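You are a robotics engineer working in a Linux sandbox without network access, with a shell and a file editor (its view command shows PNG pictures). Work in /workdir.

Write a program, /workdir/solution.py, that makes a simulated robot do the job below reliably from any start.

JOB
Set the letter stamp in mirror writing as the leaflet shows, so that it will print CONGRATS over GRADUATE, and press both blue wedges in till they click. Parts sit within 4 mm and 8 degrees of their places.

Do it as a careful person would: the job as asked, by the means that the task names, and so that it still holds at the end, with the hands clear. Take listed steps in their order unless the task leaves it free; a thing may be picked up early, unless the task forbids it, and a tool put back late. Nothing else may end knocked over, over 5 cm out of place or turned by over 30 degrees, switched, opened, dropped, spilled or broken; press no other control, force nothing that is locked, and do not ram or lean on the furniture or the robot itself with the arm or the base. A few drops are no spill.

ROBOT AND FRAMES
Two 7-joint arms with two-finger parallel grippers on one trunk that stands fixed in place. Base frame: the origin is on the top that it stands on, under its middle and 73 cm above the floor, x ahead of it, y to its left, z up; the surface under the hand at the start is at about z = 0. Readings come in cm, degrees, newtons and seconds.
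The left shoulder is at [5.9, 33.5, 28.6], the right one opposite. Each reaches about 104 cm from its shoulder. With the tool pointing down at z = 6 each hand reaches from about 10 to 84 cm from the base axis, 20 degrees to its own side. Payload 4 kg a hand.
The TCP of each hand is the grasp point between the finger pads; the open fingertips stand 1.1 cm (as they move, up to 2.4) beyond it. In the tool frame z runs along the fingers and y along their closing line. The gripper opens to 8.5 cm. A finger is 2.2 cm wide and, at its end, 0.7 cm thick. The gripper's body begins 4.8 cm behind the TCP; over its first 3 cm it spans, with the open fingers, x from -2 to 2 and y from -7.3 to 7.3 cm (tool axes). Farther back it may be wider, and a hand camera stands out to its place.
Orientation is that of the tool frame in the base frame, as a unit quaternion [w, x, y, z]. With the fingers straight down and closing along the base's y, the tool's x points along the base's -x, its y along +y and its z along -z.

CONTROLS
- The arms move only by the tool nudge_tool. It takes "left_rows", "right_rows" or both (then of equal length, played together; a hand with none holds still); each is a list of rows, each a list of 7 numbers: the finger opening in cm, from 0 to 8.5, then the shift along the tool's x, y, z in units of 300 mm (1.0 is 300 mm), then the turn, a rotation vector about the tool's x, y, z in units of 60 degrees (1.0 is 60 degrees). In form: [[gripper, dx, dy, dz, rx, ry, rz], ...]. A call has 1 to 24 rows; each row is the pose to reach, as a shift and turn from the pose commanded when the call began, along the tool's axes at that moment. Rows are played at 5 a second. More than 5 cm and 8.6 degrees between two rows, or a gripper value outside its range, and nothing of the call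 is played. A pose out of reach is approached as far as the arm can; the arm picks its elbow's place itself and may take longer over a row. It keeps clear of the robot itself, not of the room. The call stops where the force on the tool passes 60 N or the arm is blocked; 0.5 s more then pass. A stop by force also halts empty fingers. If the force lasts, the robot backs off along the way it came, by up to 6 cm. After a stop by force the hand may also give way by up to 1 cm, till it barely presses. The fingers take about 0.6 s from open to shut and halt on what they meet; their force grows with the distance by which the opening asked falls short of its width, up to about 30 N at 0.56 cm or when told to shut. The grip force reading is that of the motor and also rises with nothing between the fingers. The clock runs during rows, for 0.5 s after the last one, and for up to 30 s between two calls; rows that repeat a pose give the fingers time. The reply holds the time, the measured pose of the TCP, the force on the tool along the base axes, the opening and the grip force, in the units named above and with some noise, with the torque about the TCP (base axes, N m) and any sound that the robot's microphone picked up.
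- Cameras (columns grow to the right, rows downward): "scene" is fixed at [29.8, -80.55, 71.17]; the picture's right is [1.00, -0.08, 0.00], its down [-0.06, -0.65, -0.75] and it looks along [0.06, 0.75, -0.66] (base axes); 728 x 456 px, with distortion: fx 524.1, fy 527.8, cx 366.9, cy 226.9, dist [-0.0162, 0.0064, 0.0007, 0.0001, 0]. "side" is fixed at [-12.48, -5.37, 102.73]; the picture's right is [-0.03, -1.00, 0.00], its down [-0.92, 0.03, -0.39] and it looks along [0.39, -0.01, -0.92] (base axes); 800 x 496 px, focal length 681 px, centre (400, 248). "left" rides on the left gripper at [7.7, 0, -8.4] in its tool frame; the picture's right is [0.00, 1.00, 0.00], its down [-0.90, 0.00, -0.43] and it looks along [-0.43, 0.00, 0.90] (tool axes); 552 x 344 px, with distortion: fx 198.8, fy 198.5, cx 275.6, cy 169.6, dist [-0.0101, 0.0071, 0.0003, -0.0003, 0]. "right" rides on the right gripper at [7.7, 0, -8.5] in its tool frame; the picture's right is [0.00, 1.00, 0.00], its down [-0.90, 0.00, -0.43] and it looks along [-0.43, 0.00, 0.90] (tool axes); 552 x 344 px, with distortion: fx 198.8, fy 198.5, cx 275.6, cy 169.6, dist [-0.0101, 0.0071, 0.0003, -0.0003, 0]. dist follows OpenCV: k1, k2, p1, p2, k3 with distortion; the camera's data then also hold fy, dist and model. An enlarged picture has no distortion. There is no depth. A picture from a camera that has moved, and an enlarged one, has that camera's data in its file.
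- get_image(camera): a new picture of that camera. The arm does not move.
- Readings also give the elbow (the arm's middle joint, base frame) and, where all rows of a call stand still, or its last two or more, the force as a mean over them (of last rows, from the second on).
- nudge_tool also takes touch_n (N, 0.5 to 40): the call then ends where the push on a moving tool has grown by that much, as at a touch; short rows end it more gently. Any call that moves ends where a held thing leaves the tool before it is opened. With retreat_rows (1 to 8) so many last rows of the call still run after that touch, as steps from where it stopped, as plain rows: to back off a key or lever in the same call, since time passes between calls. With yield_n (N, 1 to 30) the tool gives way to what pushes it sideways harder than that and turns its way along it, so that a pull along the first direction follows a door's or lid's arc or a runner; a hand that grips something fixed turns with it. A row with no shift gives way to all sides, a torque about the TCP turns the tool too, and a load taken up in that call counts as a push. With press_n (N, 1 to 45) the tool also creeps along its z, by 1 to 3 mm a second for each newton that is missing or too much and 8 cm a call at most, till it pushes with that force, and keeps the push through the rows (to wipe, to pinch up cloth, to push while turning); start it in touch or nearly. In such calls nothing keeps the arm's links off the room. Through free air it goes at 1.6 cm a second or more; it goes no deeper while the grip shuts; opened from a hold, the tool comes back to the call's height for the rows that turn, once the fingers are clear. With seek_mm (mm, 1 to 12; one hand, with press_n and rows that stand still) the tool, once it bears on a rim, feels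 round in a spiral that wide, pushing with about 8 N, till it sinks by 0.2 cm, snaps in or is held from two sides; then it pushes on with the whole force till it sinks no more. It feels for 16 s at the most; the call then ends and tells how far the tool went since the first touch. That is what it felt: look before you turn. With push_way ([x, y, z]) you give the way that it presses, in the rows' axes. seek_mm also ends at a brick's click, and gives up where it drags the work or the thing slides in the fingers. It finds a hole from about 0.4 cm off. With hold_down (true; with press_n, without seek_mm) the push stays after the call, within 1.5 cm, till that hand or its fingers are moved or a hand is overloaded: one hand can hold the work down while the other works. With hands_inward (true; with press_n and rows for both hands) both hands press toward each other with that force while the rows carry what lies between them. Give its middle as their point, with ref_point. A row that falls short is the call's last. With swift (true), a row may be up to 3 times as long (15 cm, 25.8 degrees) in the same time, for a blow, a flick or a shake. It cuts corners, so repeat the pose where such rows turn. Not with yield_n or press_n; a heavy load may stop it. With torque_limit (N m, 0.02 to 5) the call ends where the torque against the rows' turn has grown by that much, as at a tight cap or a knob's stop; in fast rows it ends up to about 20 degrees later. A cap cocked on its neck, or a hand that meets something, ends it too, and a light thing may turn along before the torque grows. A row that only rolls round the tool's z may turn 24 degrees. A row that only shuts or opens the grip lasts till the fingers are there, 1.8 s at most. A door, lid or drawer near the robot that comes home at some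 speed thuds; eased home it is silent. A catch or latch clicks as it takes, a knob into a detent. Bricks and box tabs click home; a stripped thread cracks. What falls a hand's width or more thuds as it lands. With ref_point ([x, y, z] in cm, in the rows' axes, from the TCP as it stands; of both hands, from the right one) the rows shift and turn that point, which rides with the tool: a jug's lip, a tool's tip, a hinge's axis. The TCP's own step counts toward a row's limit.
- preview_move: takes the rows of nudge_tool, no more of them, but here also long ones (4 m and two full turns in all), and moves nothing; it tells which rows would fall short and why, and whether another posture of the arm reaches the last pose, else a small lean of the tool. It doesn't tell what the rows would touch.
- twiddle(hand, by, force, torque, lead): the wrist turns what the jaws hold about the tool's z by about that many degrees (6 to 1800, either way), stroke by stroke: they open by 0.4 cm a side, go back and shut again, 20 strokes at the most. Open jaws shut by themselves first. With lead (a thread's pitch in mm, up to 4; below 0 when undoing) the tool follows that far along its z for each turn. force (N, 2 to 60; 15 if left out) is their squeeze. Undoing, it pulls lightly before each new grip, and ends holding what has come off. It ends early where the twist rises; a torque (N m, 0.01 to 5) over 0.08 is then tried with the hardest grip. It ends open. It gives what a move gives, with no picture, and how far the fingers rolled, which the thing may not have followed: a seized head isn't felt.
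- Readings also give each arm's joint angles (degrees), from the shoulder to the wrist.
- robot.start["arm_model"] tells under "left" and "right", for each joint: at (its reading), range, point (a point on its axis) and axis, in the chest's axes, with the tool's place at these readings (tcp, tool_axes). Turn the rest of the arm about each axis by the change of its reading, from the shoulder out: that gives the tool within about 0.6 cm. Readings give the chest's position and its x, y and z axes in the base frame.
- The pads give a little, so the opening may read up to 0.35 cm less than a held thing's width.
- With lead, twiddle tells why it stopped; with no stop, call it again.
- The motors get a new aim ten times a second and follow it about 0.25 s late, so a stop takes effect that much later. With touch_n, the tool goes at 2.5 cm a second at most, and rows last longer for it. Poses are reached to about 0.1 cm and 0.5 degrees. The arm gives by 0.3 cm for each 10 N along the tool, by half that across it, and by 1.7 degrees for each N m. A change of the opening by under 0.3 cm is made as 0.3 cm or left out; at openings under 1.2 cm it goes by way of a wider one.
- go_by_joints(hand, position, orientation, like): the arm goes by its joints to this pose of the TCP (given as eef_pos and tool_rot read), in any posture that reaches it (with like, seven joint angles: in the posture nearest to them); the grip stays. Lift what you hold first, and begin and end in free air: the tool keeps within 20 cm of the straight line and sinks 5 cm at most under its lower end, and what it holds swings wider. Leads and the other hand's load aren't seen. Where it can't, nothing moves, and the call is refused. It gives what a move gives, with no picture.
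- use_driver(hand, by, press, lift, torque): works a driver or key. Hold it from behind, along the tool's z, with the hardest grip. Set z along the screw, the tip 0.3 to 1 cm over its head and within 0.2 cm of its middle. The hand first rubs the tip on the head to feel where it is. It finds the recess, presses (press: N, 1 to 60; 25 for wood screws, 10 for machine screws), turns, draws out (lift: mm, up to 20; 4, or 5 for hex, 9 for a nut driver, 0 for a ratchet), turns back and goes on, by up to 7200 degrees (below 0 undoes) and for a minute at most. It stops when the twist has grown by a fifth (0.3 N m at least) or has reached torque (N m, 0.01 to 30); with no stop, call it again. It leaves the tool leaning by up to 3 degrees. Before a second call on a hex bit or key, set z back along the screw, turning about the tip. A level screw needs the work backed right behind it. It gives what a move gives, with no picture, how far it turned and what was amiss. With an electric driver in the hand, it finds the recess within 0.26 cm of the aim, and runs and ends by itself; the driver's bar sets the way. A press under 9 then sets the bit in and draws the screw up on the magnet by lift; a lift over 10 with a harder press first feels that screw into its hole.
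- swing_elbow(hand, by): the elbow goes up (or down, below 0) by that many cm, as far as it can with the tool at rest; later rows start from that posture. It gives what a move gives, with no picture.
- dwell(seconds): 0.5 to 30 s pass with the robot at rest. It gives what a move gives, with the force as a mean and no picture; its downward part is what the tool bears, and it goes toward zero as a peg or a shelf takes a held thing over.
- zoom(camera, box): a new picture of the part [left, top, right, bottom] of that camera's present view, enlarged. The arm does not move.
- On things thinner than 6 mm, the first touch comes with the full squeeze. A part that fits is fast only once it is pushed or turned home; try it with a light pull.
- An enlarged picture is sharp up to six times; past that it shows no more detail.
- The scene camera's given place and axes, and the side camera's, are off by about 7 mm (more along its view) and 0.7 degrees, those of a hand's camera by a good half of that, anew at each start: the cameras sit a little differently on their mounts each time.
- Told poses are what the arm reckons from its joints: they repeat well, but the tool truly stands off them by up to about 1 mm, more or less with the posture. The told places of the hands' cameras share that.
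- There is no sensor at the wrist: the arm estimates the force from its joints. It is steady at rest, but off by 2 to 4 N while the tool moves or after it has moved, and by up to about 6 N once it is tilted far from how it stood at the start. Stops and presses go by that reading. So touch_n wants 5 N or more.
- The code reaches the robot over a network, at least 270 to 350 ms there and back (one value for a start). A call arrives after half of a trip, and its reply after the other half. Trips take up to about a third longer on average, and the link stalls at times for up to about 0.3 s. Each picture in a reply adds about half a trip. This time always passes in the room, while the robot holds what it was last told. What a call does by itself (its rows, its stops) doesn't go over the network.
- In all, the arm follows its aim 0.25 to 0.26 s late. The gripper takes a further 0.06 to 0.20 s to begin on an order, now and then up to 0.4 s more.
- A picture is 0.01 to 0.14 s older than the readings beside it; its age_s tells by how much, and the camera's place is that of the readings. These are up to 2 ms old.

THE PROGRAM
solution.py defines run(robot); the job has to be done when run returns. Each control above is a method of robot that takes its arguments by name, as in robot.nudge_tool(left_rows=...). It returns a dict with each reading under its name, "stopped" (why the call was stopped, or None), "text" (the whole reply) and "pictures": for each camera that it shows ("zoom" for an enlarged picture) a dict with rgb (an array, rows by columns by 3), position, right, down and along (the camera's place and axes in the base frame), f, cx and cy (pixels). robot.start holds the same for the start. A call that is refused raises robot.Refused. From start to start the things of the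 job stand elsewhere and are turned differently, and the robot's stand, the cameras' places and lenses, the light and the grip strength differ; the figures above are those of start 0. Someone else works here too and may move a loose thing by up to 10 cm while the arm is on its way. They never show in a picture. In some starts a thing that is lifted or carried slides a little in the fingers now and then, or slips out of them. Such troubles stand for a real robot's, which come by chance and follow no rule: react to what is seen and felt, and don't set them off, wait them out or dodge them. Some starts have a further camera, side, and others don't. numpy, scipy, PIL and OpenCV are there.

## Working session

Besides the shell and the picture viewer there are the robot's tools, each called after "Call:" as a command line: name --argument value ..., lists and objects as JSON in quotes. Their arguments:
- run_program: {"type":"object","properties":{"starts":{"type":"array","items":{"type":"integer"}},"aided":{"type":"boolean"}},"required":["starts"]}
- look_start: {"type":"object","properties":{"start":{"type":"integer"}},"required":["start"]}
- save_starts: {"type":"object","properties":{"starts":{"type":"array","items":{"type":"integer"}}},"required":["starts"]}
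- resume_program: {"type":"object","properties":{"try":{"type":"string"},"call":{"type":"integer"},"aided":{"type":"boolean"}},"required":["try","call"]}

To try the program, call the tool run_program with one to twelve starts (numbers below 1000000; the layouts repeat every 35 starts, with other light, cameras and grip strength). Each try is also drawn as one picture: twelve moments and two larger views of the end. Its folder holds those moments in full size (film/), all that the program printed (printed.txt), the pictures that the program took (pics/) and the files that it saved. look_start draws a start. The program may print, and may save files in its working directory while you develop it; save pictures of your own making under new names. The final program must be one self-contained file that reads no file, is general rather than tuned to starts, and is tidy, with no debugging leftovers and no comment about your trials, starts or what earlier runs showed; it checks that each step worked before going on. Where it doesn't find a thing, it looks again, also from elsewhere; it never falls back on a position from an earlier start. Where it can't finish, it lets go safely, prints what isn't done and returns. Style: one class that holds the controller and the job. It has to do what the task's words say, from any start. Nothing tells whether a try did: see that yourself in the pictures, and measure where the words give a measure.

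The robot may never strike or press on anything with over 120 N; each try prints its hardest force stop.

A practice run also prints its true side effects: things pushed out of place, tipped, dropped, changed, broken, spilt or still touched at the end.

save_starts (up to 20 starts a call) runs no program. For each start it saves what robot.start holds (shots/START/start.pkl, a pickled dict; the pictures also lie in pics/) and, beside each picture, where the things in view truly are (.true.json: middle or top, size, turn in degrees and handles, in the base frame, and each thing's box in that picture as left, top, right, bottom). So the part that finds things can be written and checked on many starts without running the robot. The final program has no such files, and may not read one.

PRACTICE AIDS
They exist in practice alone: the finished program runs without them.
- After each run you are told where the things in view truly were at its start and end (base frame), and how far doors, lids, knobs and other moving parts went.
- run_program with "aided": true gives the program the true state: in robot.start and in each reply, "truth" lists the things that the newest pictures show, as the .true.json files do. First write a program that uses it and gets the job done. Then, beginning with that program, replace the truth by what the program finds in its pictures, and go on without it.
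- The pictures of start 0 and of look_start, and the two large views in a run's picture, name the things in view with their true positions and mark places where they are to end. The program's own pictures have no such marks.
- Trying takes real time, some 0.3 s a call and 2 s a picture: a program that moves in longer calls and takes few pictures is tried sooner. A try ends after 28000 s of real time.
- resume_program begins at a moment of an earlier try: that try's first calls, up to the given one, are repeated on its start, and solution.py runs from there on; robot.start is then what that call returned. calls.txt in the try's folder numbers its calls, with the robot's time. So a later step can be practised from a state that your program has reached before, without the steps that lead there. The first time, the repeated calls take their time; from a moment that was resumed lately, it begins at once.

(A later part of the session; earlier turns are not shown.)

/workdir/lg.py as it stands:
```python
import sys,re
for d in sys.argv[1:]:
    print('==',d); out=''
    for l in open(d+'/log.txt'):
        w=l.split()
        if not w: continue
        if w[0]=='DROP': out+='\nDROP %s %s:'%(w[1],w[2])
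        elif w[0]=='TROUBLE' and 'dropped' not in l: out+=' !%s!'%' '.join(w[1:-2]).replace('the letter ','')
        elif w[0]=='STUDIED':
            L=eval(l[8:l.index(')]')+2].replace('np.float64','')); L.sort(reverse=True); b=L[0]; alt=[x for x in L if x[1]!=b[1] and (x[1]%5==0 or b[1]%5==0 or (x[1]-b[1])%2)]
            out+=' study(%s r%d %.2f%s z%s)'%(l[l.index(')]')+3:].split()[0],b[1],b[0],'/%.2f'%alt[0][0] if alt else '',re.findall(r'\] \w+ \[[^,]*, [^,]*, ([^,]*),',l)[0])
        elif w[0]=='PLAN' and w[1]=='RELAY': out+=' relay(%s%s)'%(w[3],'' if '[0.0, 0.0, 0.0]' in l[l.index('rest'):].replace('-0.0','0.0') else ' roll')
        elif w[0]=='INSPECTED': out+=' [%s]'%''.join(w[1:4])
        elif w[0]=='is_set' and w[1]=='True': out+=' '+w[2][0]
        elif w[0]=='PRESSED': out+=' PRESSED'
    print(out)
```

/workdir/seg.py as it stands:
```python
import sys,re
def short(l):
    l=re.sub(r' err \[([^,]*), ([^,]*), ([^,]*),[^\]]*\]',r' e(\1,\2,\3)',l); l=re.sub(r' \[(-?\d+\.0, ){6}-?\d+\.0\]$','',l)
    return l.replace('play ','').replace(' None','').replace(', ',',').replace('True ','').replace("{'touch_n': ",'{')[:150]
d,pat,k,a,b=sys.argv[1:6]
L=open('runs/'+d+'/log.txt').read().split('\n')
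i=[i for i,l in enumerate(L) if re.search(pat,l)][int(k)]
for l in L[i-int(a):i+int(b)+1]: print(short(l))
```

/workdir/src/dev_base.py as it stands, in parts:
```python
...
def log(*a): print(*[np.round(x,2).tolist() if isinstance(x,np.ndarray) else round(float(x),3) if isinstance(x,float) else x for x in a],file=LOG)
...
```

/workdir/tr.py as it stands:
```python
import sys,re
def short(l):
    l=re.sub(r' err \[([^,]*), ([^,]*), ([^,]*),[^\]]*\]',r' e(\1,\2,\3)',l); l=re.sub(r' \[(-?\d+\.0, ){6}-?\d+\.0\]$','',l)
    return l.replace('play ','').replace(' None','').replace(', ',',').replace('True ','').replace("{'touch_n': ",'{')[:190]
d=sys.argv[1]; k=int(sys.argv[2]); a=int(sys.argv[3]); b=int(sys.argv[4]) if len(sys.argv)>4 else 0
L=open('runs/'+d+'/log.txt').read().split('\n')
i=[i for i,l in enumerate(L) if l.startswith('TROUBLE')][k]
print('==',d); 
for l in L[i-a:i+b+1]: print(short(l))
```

Call:
run_program --starts '[71,82,90,59,61,39,68,117]'

```text
start 71: the program ran to its end; ended at 989 s after 565 calls; force stops 0; side effects: none; picture: runs/024_start71/film.png
truly, at the start (base frame, cm): stamp holder middle [29.7, 3.5, 1.2], turned -90.0 degrees; letter c tile middle [38.5, -0.3, 1.1], turned -99.0 degrees; letter o tile middle [38.5, 5.3, 1.1], turned 135.0 degrees; letter n tile middle [15.8, 19.9, 1.3], turned 68.0 degrees; letter g tile middle [39.6, -21.7, 0.9], turned -75.0 degrees; letter r tile middle [32.5, -27.0, 1.3], turned -101.0 degrees; letter a tile middle [15.9, -13.5, 1.3], turned -93.0 degrees; letter t tile middle [8.6, -25.2, 0.9], turned -90.0 degrees; letter s tile middle [5.3, -8.8, 0.9], turned -121.0 degrees; letter g tile middle [31.5, -19.7, 1.3], turned -75.0 degrees; letter r tile middle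 [27.1, -20.7, 1.3], turned 93.0 degrees; letter a tile middle [20.2, -4.1, 1.3], turned -66.0 degrees; letter d tile middle [37.6, 36.6, 0.9], turned 89.0 degrees; letter u tile middle [19.3, 3.7, 1.3], turned -73.0 degrees; letter a tile middle [38.8, 23.2, 1.1], turned 129.0 degrees; letter t tile middle [18.7, 29.2, 1.3], turned -35.0 degrees
truly, at the end (base frame, cm): stamp holder middle [29.6, 3.4, 1.2], turned -90.0 degrees; letter c tile middle [31.9, -3.7, 2.2], turned -90.0 degrees; letter o tile middle [31.9, -1.9, 2.2], turned 90.0 degrees; letter n tile middle [31.9, -0.1, 2.2], turned 90.0 degrees; letter g tile middle [31.9, 1.7, 2.2], turned -90.0 degrees; letter r tile middle [31.9, 3.5, 2.2], turned -90.0 degrees; letter a tile middle [27.4, -0.1, 2.2], turned -90.0 degrees; letter t tile middle [27.4, 7.1, 2.2], turned -90.0 degrees; letter s tile middle [31.8, 8.9, 2.2], turned 90.0 degrees; letter g tile middle [27.4, -3.7, 2.2], turned -90.0 degrees; letter r tile middle [27.4, -1.9, 2.2], turned -90.0 degrees; letter a tile middle [31.8, 5.3, 2.2], turned -90.0 degrees; letter d tile middle [27.4, 1.7, 2.2], turned -90.0 degrees; letter u tile middle [27.4, 3.5, 2.2], turned -90.0 degrees; letter a tile middle [27.4, 5.3, 2.2], turned -90.0 degrees; letter t tile middle [31.8, 7.1, 2.2], turned -90.0 degrees
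588 the letter U did not get to its place
862 a wedge was not caught between the fingers
Both rows are set and locked.

start 82: the program ran to its end; ended at 882 s after 466 calls; force stops 0; side effects: none; picture: runs/024_start82/film.png
truly, at the start (base frame, cm): stamp holder middle [42.7, 13.8, 1.2], turned -175.0 degrees; letter c tile middle [43.2, 28.5, 1.1], turned -32.0 degrees; letter o tile middle [42.6, 23.7, 1.3], turned 147.0 degrees; letter n tile middle [26.4, 21.8, 1.3], turned -29.0 degrees; letter g tile middle [45.4, -7.2, 0.9], turned -159.0 degrees; letter r tile middle [42.0, 2.7, 1.3], turned -21.0 degrees; letter a tile middle [24.0, -2.4, 1.3], turned -40.0 degrees; letter t tile middle [10.1, -4.4, 0.9], turned 149.0 degrees; letter s tile middle [16.5, 2.4, 0.9], turned 30.0 degrees; letter g tile middle [40.7, -18.1, 1.3], turned 121.0 degrees; letter r tile middle [9.2, 0.3, 0.9], turned 64.0 degrees; letter a tile middle [24.5, 5.6, 1.3], turned 104.0 degrees; letter d tile middle [30.3, 37.1, 1.3], turned 114.0 degrees; letter u tile middle [20.9, 33.8, 1.3], turned 77.0 degrees; letter a tile middle [34.4, 43.1, 1.3], turned 85.0 degrees; letter t tile middle [27.2, 41.6, 1.3], turned 129.0 degrees
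truly, at the end (base frame, cm): stamp holder middle [42.8, 13.8, 1.1], turned -175.0 degrees; letter c tile middle [35.9, 11.0, 2.4], turned -175.0 degrees; letter o tile middle [37.7, 11.2, 2.4], turned -175.0 degrees; letter n tile middle [39.5, 11.3, 2.3], turned -175.0 degrees; letter g tile middle [35.5, 15.5, 2.5], turned -175.0 degrees; letter r tile middle [43.1, 11.6, 2.1], turned -175.0 degrees; letter a tile middle [44.9, 11.8, 2.1], turned -175.0 degrees; letter t tile middle [46.7, 11.9, 2.0], turned -176.0 degrees; letter s tile middle [48.5, 12.0, 1.9], turned -175.0 degrees; letter g tile middle [41.3, 11.5, 2.2], turned -175.0 degrees; letter r tile middle [37.3, 15.7, 2.4], turned -175.0 degrees; letter a tile middle [39.1, 15.8, 2.3], turned -175.0 degrees; letter d tile middle [40.9, 15.9, 2.2], turned -175.0 degrees; letter u tile middle [42.7, 16.1, 2.2], turned -175.0 degrees; letter a tile middle [44.5, 16.2, 2.1], turned -175.0 degrees; letter t tile middle [46.3, 16.4, 2.0], turned -175.0 degrees
Both rows are set and locked.

start 90: the program ran to its end; ended at 1925 s after 853 calls; force stops 0; side effects: none; picture: runs/024_start90/film.png
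truly, at the start (base frame, cm): stamp holder middle [42.1, 19.5, 1.2], turned -165.0 degrees; letter c tile middle [43.0, -1.1, 1.1], turned 160.0 degrees; letter o tile middle [27.0, 13.0, 1.3], turned -24.0 degrees; letter n tile middle [37.5, 34.4, 1.3], turned -82.0 degrees; letter g tile middle [47.6, -18.0, 0.9], turned -13.0 degrees; letter r tile middle [38.9, -27.3, 1.3], turned -80.0 degrees; letter a tile middle [25.8, -22.1, 1.3], turned -154.0 degrees; letter t tile middle [19.6, -18.5, 1.2], turned -131.0 degrees; letter s tile middle [13.3, -14.3, 0.9], turned 17.0 degrees; letter g tile middle [40.5, -34.3, 0.9], turned -84.0 degrees; letter r tile middle [26.5, -17.6, 1.3], turned 83.0 degrees; letter a tile middle [16.0, -24.0, 0.9], turned 96.0 degrees; letter d tile middle [25.5, 7.2, 1.3], turned 106.0 degrees; letter u tile middle [27.7, 0.2, 1.3], turned -12.0 degrees; letter a tile middle [31.7, 8.5, 1.3], turned 85.0 degrees; letter t tile middle [21.9, 29.6, 1.3], turned 86.0 degrees
truly, at the end (base frame, cm): stamp holder middle [42.1, 19.6, 1.2], turned -165.0 degrees; letter c tile middle [35.8, 15.6, 2.2], turned -165.0 degrees; letter o tile middle [37.5, 16.1, 2.2], turned 15.0 degrees; letter n tile middle [39.2, 16.6, 2.2], turned 15.0 degrees; letter g tile middle [34.6, 19.9, 2.2], turned -165.0 degrees; letter r tile middle [42.7, 17.5, 2.2], turned -165.0 degrees; letter a tile middle [38.1, 20.9, 2.2], turned -165.0 degrees; letter t tile middle [46.2, 18.4, 2.1], turned -165.0 degrees; letter s tile middle [48.0, 18.9, 2.1], turned -165.0 degrees; letter g tile middle [41.0, 17.0, 2.2], turned -165.0 degrees; letter r tile middle [36.4, 20.4, 2.2], turned -165.0 degrees; letter a tile middle [43.3, 22.3, 2.2], turned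 -165.0 degrees; letter d tile middle [39.9, 21.3, 2.2], turned -165.0 degrees; letter u tile middle [41.6, 21.8, 2.2], turned -165.0 degrees; letter a tile middle [44.5, 18.0, 2.2], turned -165.0 degrees; letter t tile middle [45.1, 22.8, 2.2], turned -165.0 degrees
249 the letter N did not get to its place
303 the letter N did not get to its place
744 the letter G was not caught between the fingers
1106 a wedge is not in its place
1173 no way was found to grip a wedge
1292 no way was found to grip a wedge
1399 no way was found to grip a wedge
1506 no way was found to grip a wedge
1611 no way was found to grip a wedge
1809 a wedge can not be set as it is held
Both rows are set and locked.

start 59: the program ran to its end; ended at 1052 s after 592 calls; force stops 0; side effects: none; picture: runs/024_start59/film.png
truly, at the start (base frame, cm): stamp holder middle [25.2, -16.8, 1.2], turned 159.0 degrees; letter c tile middle [36.1, 9.4, 1.3], turned 40.0 degrees; letter o tile middle [41.9, -19.1, 1.3], turned -125.0 degrees; letter n tile middle [39.9, 16.4, 1.1], turned 180.0 degrees; letter g tile middle [49.1, -24.7, 0.9], turned -29.0 degrees; letter r tile middle [37.9, -33.1, 1.3], turned -12.0 degrees; letter a tile middle [16.3, -28.2, 0.9], turned 152.0 degrees; letter t tile middle [10.3, -39.5, 0.9], turned -169.0 degrees; letter s tile middle [22.3, -27.9, 1.3], turned -80.0 degrees; letter g tile middle [45.1, -35.7, 0.9], turned 87.0 degrees; letter r tile middle [21.3, -40.3, 1.3], turned 95.0 degrees; letter a tile middle [25.5, -36.5, 1.3], turned 42.0 degrees; letter d tile middle [42.7, -13.2, 1.3], turned 108.0 degrees; letter u tile middle [22.9, 8.1, 1.3], turned -171.0 degrees; letter a tile middle [43.7, -5.9, 1.1], turned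 -93.0 degrees; letter t tile middle [27.0, 8.8, 1.3], turned -145.0 degrees
truly, at the end (base frame, cm): stamp holder middle [25.3, -16.8, 1.2], turned 159.0 degrees; letter c tile middle [17.9, -16.3, 2.2], turned 159.0 degrees; letter o tile middle [19.6, -17.0, 2.2], turned -21.0 degrees; letter n tile middle [21.2, -17.6, 2.2], turned 159.0 degrees; letter g tile middle [22.9, -18.3, 2.2], turned 159.0 degrees; letter r tile middle [21.2, -12.8, 2.2], turned 159.0 degrees; letter a tile middle [26.3, -19.5, 2.2], turned 159.0 degrees; letter t tile middle [29.6, -16.0, 2.2], turned 159.0 degrees; letter s tile middle [29.7, -20.8, 2.2], turned -21.0 degrees; letter g tile middle [19.5, -12.1, 2.2], turned 159.0 degrees; letter r tile middle [24.6, -18.9, 2.2], turned 159.0 degrees; letter a tile middle [27.9, -15.4, 2.2], turned 159.0 degrees; letter d tile middle [24.5, -14.0, 2.2], turned 159.0 degrees; letter u tile middle [26.2, -14.7, 2.2], turned 159.0 degrees; letter a tile middle [22.8, -13.4, 2.2], turned 159.0 degrees; letter t tile middle [28.0, -20.2, 2.2], turned 159.0 degrees
196 the letter N is not where it was seen
844 a wedge was not caught between the fingers
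Both rows are set and locked.

start 61: the program ran to its end; ended at 825 s after 461 calls; force stops 0; side effects: none; picture: runs/024_start61/film.png
truly, at the start (base frame, cm): stamp holder middle [33.6, 15.9, 1.2], turned 7.0 degrees; letter c tile middle [16.2, 16.6, 1.3], turned 62.0 degrees; letter o tile middle [39.4, 6.7, 0.9], turned 107.0 degrees; letter n tile middle [20.3, -3.6, 1.3], turned -37.0 degrees; letter g tile middle [38.0, -28.0, 1.2], turned 147.0 degrees; letter r tile middle [32.2, -24.4, 1.3], turned 47.0 degrees; letter a tile middle [15.8, -23.2, 1.3], turned 146.0 degrees; letter t tile middle [6.7, -13.6, 0.9], turned -117.0 degrees; letter s tile middle [21.3, -15.6, 1.3], turned 112.0 degrees; letter g tile middle [41.6, -18.1, 0.9], turned 51.0 degrees; letter r tile middle [8.1, -23.9, 0.9], turned 41.0 degrees; letter a tile middle [15.1, -10.6, 1.1], turned -165.0 degrees; letter d tile middle [16.5, 26.5, 1.3], turned 60.0 degrees; letter u tile middle [38.5, 0.3, 1.1], turned -167.0 degrees; letter a tile middle [38.3, 26.5, 1.1], turned 123.0 degrees; letter t tile middle [33.7, 24.6, 1.3], turned 80.0 degrees
truly, at the end (base frame, cm): stamp holder middle [33.8, 16.1, 1.2], turned 7.0 degrees; letter c tile middle [40.6, 19.2, 2.2], turned 7.0 degrees; letter o tile middle [38.8, 19.0, 2.2], turned 7.0 degrees; letter n tile middle [37.0, 18.8, 2.2], turned -173.0 degrees; letter g tile middle [41.1, 14.8, 2.2], turned 7.0 degrees; letter r tile middle [33.4, 18.4, 2.2], turned 7.0 degrees; letter a tile middle [31.6, 18.1, 2.2], turned 7.0 degrees; letter t tile middle [29.8, 17.9, 2.2], turned 7.0 degrees; letter s tile middle [28.1, 17.7, 2.2], turned -173.0 degrees; letter g tile middle [35.2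, 18.6, 2.4], turned 7.0 degrees; letter r tile middle [39.3, 14.6, 2.2], turned 7.0 degrees; letter a tile middle [37.5, 14.3, 2.2], turned 7.0 degrees; letter d tile middle [35.8, 14.1, 2.2], turned 7.0 degrees; letter u tile middle [34.0, 13.8, 2.2], turned 7.0 degrees; letter a tile middle [32.2, 13.6, 2.2], turned 7.0 degrees; letter t tile middle [30.4, 13.4, 2.2], turned 7.0 degrees
Both rows are set and locked.

start 39: the program ran to its end; ended at 781 s after 449 calls; force stops 0; side effects: none; picture: runs/024_start39/film.png
truly, at the start (base frame, cm): stamp holder middle [34.7, -1.5, 1.2], turned -90.0 degrees; letter c tile middle [42.0, 23.2, 1.3], turned 130.0 degrees; letter o tile middle [44.4, -2.2, 0.9], turned 65.0 degrees; letter n tile middle [43.2, 30.9, 1.1], turned 152.0 degrees; letter g tile middle [43.9, -32.3, 1.1], turned 143.0 degrees; letter r tile middle [36.3, -18.6, 1.3], turned -72.0 degrees; letter a tile middle [30.4, -23.3, 1.3], turned -87.0 degrees; letter t tile middle [28.3, -31.3, 1.3], turned 156.0 degrees; letter s tile middle [6.7, -12.5, 0.9], turned 161.0 degrees; letter g tile middle [44.2, -20.7, 0.9], turned 174.0 degrees; letter r tile middle [27.8, -15.9, 1.3], turned 92.0 degrees; letter a tile middle [18.8, -29.8, 0.9], turned -103.0 degrees; letter d tile middle [24.1, 6.8, 1.3], turned -133.0 degrees; letter u tile middle [40.8, 17.4, 1.3], turned 151.0 degrees; letter a tile middle [28.1, 21.8, 1.3], turned -87.0 degrees; letter t tile middle [22.0, 18.7, 1.3], turned -173.0 degrees
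truly, at the end (base frame, cm): stamp holder middle [34.6, -1.6, 1.2], turned -90.0 degrees; letter c tile middle [36.9, -8.7, 2.2], turned -90.0 degrees; letter o tile middle [36.9, -6.9, 2.2], turned 90.0 degrees; letter n tile middle [36.9, -5.1, 2.2], turned 90.0 degrees; letter g tile middle [32.4, -8.8, 2.2], turned -90.0 degrees; letter r tile middle [36.9, -1.5, 2.2], turned -90.0 degrees; letter a tile middle [36.9, 0.3, 2.2], turned -90.0 degrees; letter t tile middle [32.4, 2.0, 2.2], turned -90.0 degrees; letter s tile middle [36.9, 3.9, 2.2], turned -90.0 degrees; letter g tile middle [36.9, -3.3, 2.2], turned -90.0 degrees; letter r tile middle [32.4, -7.0, 2.2], turned -90.0 degrees; letter a tile middle [32.4, 0.2, 2.2], turned -90.0 degrees; letter d tile middle [32.4, -3.4, 2.2], turned -90.0 degrees; letter u tile middle [32.4, -1.6, 2.2], turned -90.0 degrees; letter a tile middle [32.4, -5.2, 2.2], turned -90.0 degrees; letter t tile middle [36.9, 2.1, 2.2], turned -90.0 degrees
428 the letter S is not where it was seen
Both rows are set and locked.

start 68: the program ran to its end; ended at 726 s after 428 calls; force stops 0; side effects: none; picture: runs/024_start68/film.png
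truly, at the start (base frame, cm): stamp holder middle [34.0, 3.1, 1.2], turned -91.0 degrees; letter c tile middle [38.7, 17.4, 1.3], turned -111.0 degrees; letter o tile middle [20.4, 10.9, 1.3], turned 19.0 degrees; letter n tile middle [21.9, 25.8, 1.3], turned 107.0 degrees; letter g tile middle [45.6, -11.7, 0.9], turned -24.0 degrees; letter r tile middle [45.3, -28.2, 0.9], turned 172.0 degrees; letter a tile middle [23.3, -3.2, 1.3], turned -90.0 degrees; letter t tile middle [27.4, -9.9, 1.3], turned -169.0 degrees; letter s tile middle [30.5, -20.6, 1.3], turned 42.0 degrees; letter g tile middle [40.3, -24.7, 1.3], turned 92.0 degrees; letter r tile middle [29.9, -27.9, 1.3], turned -113.0 degrees; letter a tile middle [19.0, -21.4, 1.1], turned 68.0 degrees; letter d tile middle [40.0, 30.1, 1.3], turned -78.0 degrees; letter u tile middle [33.9, 21.0, 1.3], turned 156.0 degrees; letter a tile middle [43.0, 11.7, 1.1], turned -25.0 degrees; letter t tile middle [20.5, 16.3, 1.3], turned 132.0 degrees
truly, at the end (base frame, cm): stamp holder middle [34.1, 3.0, 1.2], turned -91.0 degrees; letter c tile middle [36.2, -4.2, 2.2], turned -91.0 degrees; letter o tile middle [36.2, -2.4, 2.2], turned 89.0 degrees; letter n tile middle [36.3, -0.6, 2.2], turned 89.0 degrees; letter g tile middle [31.7, -4.1, 2.2], turned -91.0 degrees; letter r tile middle [31.8, -2.3, 2.2], turned -91.0 degrees; letter a tile middle [31.8, -0.5, 2.2], turned -91.0 degrees; letter t tile middle [36.4, 6.6, 2.2], turned -91.0 degrees; letter s tile middle [36.5, 8.4, 2.2], turned 89.0 degrees; letter g tile middle [36.3, 1.2, 2.2], turned -91.0 degrees; letter r tile middle [36.3, 3.0, 2.2], turned -91.0 degrees; letter a tile middle [31.9, 4.9, 2.2], turned -91.0 degrees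; letter d tile middle [31.8, 1.3, 2.2], turned -91.0 degrees; letter u tile middle [31.9, 3.1, 2.2], turned -91.0 degrees; letter a tile middle [36.4, 4.8, 2.2], turned -91.0 degrees; letter t tile middle [32.0, 6.8, 2.2], turned -91.0 degrees
Both rows are set and locked.

start 117: the program ran to its end; ended at 848 s after 469 calls; force stops 0; side effects: none; picture: runs/024_start117/film.png
truly, at the start (base frame, cm): stamp holder middle [42.7, 13.8, 1.2], turned -175.0 degrees; letter c tile middle [43.2, 28.5, 1.1], turned -32.0 degrees; letter o tile middle [42.6, 23.7, 1.3], turned 147.0 degrees; letter n tile middle [26.4, 21.8, 1.3], turned -29.0 degrees; letter g tile middle [45.4, -7.2, 0.9], turned -159.0 degrees; letter r tile middle [42.0, 2.7, 1.3], turned -21.0 degrees; letter a tile middle [24.0, -2.4, 1.3], turned -40.0 degrees; letter t tile middle [10.1, -4.4, 0.9], turned 149.0 degrees; letter s tile middle [16.5, 2.4, 0.9], turned 30.0 degrees; letter g tile middle [40.7, -18.1, 1.3], turned 121.0 degrees; letter r tile middle [9.2, 0.3, 0.9], turned 64.0 degrees; letter a tile middle [24.5, 5.6, 1.3], turned 104.0 degrees; letter d tile middle [30.3, 37.1, 1.3], turned 114.0 degrees; letter u tile middle [20.9, 33.8, 1.3], turned 77.0 degrees; letter a tile middle [34.4, 43.1, 1.3], turned 85.0 degrees; letter t tile middle [27.2, 41.6, 1.3], turned 129.0 degrees
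truly, at the end (base frame, cm): stamp holder middle [42.8, 13.9, 1.1], turned -176.0 degrees; letter c tile middle [36.0, 11.1, 2.4], turned -176.0 degrees; letter o tile middle [37.8, 11.2, 2.4], turned -176.0 degrees; letter n tile middle [39.5, 11.4, 2.3], turned -176.0 degrees; letter g tile middle [35.6, 15.6, 2.5], turned -176.0 degrees; letter r tile middle [43.1, 11.6, 2.1], turned -176.0 degrees; letter a tile middle [44.9, 11.8, 2.1], turned -176.0 degrees; letter t tile middle [46.7, 11.9, 2.0], turned -176.0 degrees; letter s tile middle [48.5, 12.0, 1.9], turned -176.0 degrees; letter g tile middle [41.3, 11.5, 2.2], turned -176.0 degrees; letter r tile middle [37.4, 15.7, 2.4], turned -176.0 degrees; letter a tile middle [39.2, 15.9, 2.3], turned -176.0 degrees; letter d tile middle [41.0, 16.0, 2.2], turned -176.0 degrees; letter u tile middle [42.8, 16.1, 2.1], turned -176.0 degrees; letter a tile middle [44.6, 16.3, 2.1], turned -176.0 degrees; letter t tile middle [46.4, 16.4, 2.0], turned -175.0 degrees
718 the letter T was not caught between the fingers
Both rows are set and locked.
```

```bash
cd /workdir && python3 lg.py runs/024_start{90,71,59} | cut -c1-1300; python3 seg.py 024_start61 'is_set True G' 0 11 0 | cut -c1-170; grep 'seat G' runs/024_start61/log.txt; python3 tr.py 024_start90 3 13 0 | cut -c1-170
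```

```text
== runs/024_start90
 C O !N did not get to its place! [2[2,0]] study(N r5 0.85/0.59 z0.99) relay(N roll) !N did not get to its place! [2[2,0]] study(N r3 0.66/0.48 z1.21) relay(N roll) study(N r3 0.74/0.44 z1.24) relay(N roll) study(N r0 0.81/0.44 z1.08) N G R A T S [8[8,0]] !G was not caught between the fingers! [9[9,0]] G R A D U A relay(T) T E [17[9,8]] !a wedge is not in its place! study(wedge r0 0.84/0.68 z2.21) [17[9,8]] study(wedge r0 0.85/0.73 z2.21) [17[9,8]] !no way was found to grip a wedge! study(wedge r0 0.74/0.47 z2.24) [17[9,8]] study(wedge r0 0.77/0.60 z2.25) [17[9,8]] !no way was found to grip a wedge! study(wedge r0 0.73/0.60 z2.27) [17[9,8]] study(wedge r0 0.74/0.64 z2.28) [17[9,8]] !no way was found to grip a wedge! study(wedge r0 0.75/0.64 z2.27) [17[9,8]] study(wedge r0 0.74/0.60 z2.26) [17[9,8]] !no way was found to grip a wedge! study(wedge r0 0.63/0.58 z2.22) [17[9,8]] study(wedge r0 0.74/0.57 z2.27) [17[9,8]] !no way was found to grip a wedge! study(wedge r0 0.73/0.51 z2.26) [17[9,8]] study(wedge r0 0.76/0.64 z2.26) [17[9,8]] relay(wedge) [17[9,8]] !a wedge can not be set as it is held! [17[9,8]] [17[9,8]] w PRESSED [18[9,9]]
== runs/024_start71
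 C O N G R A T relay(S) S [8[8,0]] w PRESSED G R A relay(D) D !U did not get to its place! [13[9,4]] study(U r2 0.66 z1.55) relay(U roll) study(U r0 0.93/0.53 z1.05) U A relay(T) T E [17[9,8]] relay(wedge) [17[9,8]] !a wedge was not caught between the fingers! [17[9,8]] study(wedge r3 0.77/0.72 z1.07) [17[9,8]] relay(wedge roll) study(wedge r0 0.93/0.67 z1.03) [17[9,8]] [18[9,9]]
== runs/024_start59
 C O !N is not where it was seen! [2[2,0]] N G R A T S [8[8,0]] w PRESSED relay(G) G R A D U A relay(T) T E [17[9,8]] !a wedge was not caught between the fingers! [17[9,8]] study(wedge r5 0.77/0.71 z0.92) [17[9,8]] relay(wedge roll) study(wedge r3 0.80/0.72 z1.1) [17[9,8]] relay(wedge roll) study(wedge r0 0.96/0.61 z1.07) [17[9,8]] w PRESSED [18[9,9]]
view 61 right f 1183.7
grip G [-0.0,-0.0,-0.0,0.05,0.18,0.02] tight 0.829 loose 0.826 [0.01,0.15,-0.3,-0.12,-4.02,0.24]
view 62 right f 199.3
holder [0.01,0.02,0.0,0.07,-0.03,-0.03] 1.0 0.499
right 1 t 257.6 at [33.52,18.36,6.39] e(-0.09,0.01,0.01) F [0.9,-0.4,0.9] w 2.4 
right 1 t 258.6 at [33.56,18.32,5.51] e(-0.05,0.06,0.0) F [-0.7,-0.5,0.4] w 2.4 
right 8 False t 261.1 at [33.55,18.3,4.6] e(0.06,0.07,-0.56) F [0.3,-0.9,1.3] w 2.4 stopped in row 8 (right hand): the force on the tool changed by as
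right 5 t 262.9 at [34.33,18.4,4.66] e(-0.08,-0.02,0.02) F [-2.2,-2.8,0.0] w 2.4 
right 2 t 264.4 at [34.41,18.49,4.69] e(0.01,-0.09,0.01) F [0.1,-0.2,-1.1] w 3.0 
right 3 t 266.1 at [33.45,18.26,9.19] e(0.03,0.02,0.01) F [0.3,-0.8,0.9] w 3.0 
view 63 right f 1185.4
is_set G [0.02,0.03,0.14] 0.813
== 024_start90
right 10 t 1095.0 at [48.35,23.67,7.25] e(0.03,0.0,-0.0) F [-0.4,0.6,-1.8] w 2.39 
view 163 right f 1190.8
grip wedge [0.32,0.06,-0.57,-0.17,-4.62,-0.03] tight 0.696 loose 1.0 [0.24,-0.12,-0.56,-0.11,-4.52,0.01]
view 164 right f 199.3
holder [-0.04,-0.05,0.05,-0.02,0.05,0.03] 1.0 0.301
right 1 t 1098.5 at [48.31,23.89,6.91] e(-0.1,-0.1,0.08) F [0.0,-0.5,-1.4] w 2.39 
right 1 t 1099.6 at [48.36,23.9,6.1] e(-0.01,-0.1,0.03) F [0.5,-0.6,-1.6] w 2.39 
right 1 t 1100.7 at [48.38,23.8,6.14] e(0.0,-0.05,0.0) F [0.5,-0.2,-1.5] w 2.39 
right 8 False t 1103.2 at [48.39,23.78,5.04] e(0.18,-0.03,-0.33) F [-0.2,-0.3,0.7] w 2.39 stopped in row 8 (right hand): the force on the tool changed by as much as was a
right 2 t 1104.8 at [48.35,23.76,4.99] e(-0.06,0.01,0.02) F [0.1,0.7,-1.1] w 3.0 
right 3 t 1106.2 at [45.96,23.13,9.49] e(-0.09,0.0,0.01) F [0.1,0.6,-2.0] w 3.0 
view 165 right f 1190.8
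is_set False wedge [-0.22,-0.0,-8.0] 0.812
TROUBLE a wedge is not in its place t 1106.2
```

```bash
cd /workdir && cat > nc.py <<'EOF'
import sys,re
for d in sys.argv[1:]:
    L=open(d+'/log.txt').read().split('\n')
    for i,l in enumerate(L):
        if l.startswith('TROUBLE') and ('not caught' in l or 'not lifted' in l):
            p=[x for x in L[:i] if x.startswith('PLAN')][-1]; k=p.split()[3]
            a=[x for x in L[:i] if x.startswith('identify')][-1]; b=[x for x in L[i:] if x.startswith(('identify '+k,'STUDIED'))][0]
            print(d[5:],l[8:30],p.split()[1],re.search(r'grip \[.*?\] open \S+',p)[0].replace(' ',''),re.search(r' w \S+',L[i-1])[0],'\n    ',a[9:].replace(' ',''),'->',b[-55:].replace(' ',''))
EOF
python3 nc.py runs/024_start* runs/022_start*
```

```text
024_start117 the letter T was not c direct grip[-0.8,0.0,2.65,0.0,-12.0,0.0]open3.3  w 0.0 
     T[27.26,41.59,1.13,1.83,-0.21,128.7]s0.86v1.00 -> yT[33.2,40.81,0.95,0.12,1.83,128.96]s0.91v1.00
024_start59 a wedge was not caught direct grip[-0.5,0.0,2.53,0.0,-0.0,0.0]open3.3  w 0.0 
     wedge[19.7,-33.01,1.03,-11.55,4.51,4.44]s0.78v1.00 -> [19.73,-35.62,1.11,-10.98,0.71,14.02]s0.82v1.00
024_start71 a wedge was not caught direct grip[-0.5,0.0,2.53,0.0,-0.0,0.0]open3.3  w 0.0 
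     wedge[30.76,20.93,1.2,1.33,15.11,128.0]s0.75v1.00 -> ge[29.92,20.22,1.08,-2.99,3.13,130.2]s0.94v1.00
024_start90 the letter G was not c direct grip[-0.3,0.0,2.53,0.0,-0.0,0.0]open3.3  w 0.0 
     G[47.63,-17.94,0.71,-0.31,-0.3,-13.4]s0.95v1.00 -> G[48.53,-8.37,0.65,-0.8,0.28,-18.49]s0.97v1.00
022_start30 the letter C was not c direct grip[-0.3,0.0,2.53,0.0,-0.0,180.0]open3.3  w 0.0 
     C[18.89,-1.84,1.07,-0.49,0.57,-79.06]s0.95v1.00 -> C[18.62,-4.89,1.06,0.52,0.26,-80.54]s0.96v1.00
022_start33 the letter D was not l RELAY grip[-2.47,-0.0,0.9,-109.58,-0.0,142.8]open3.3  w 0.0 
     T[26.09,16.33,0.97,0.83,-19.02,-144.62]s0.32v1.00 -> 20.48,16.28,1.14,0.92,0.22,132.63]s0.86v1.0032s
```

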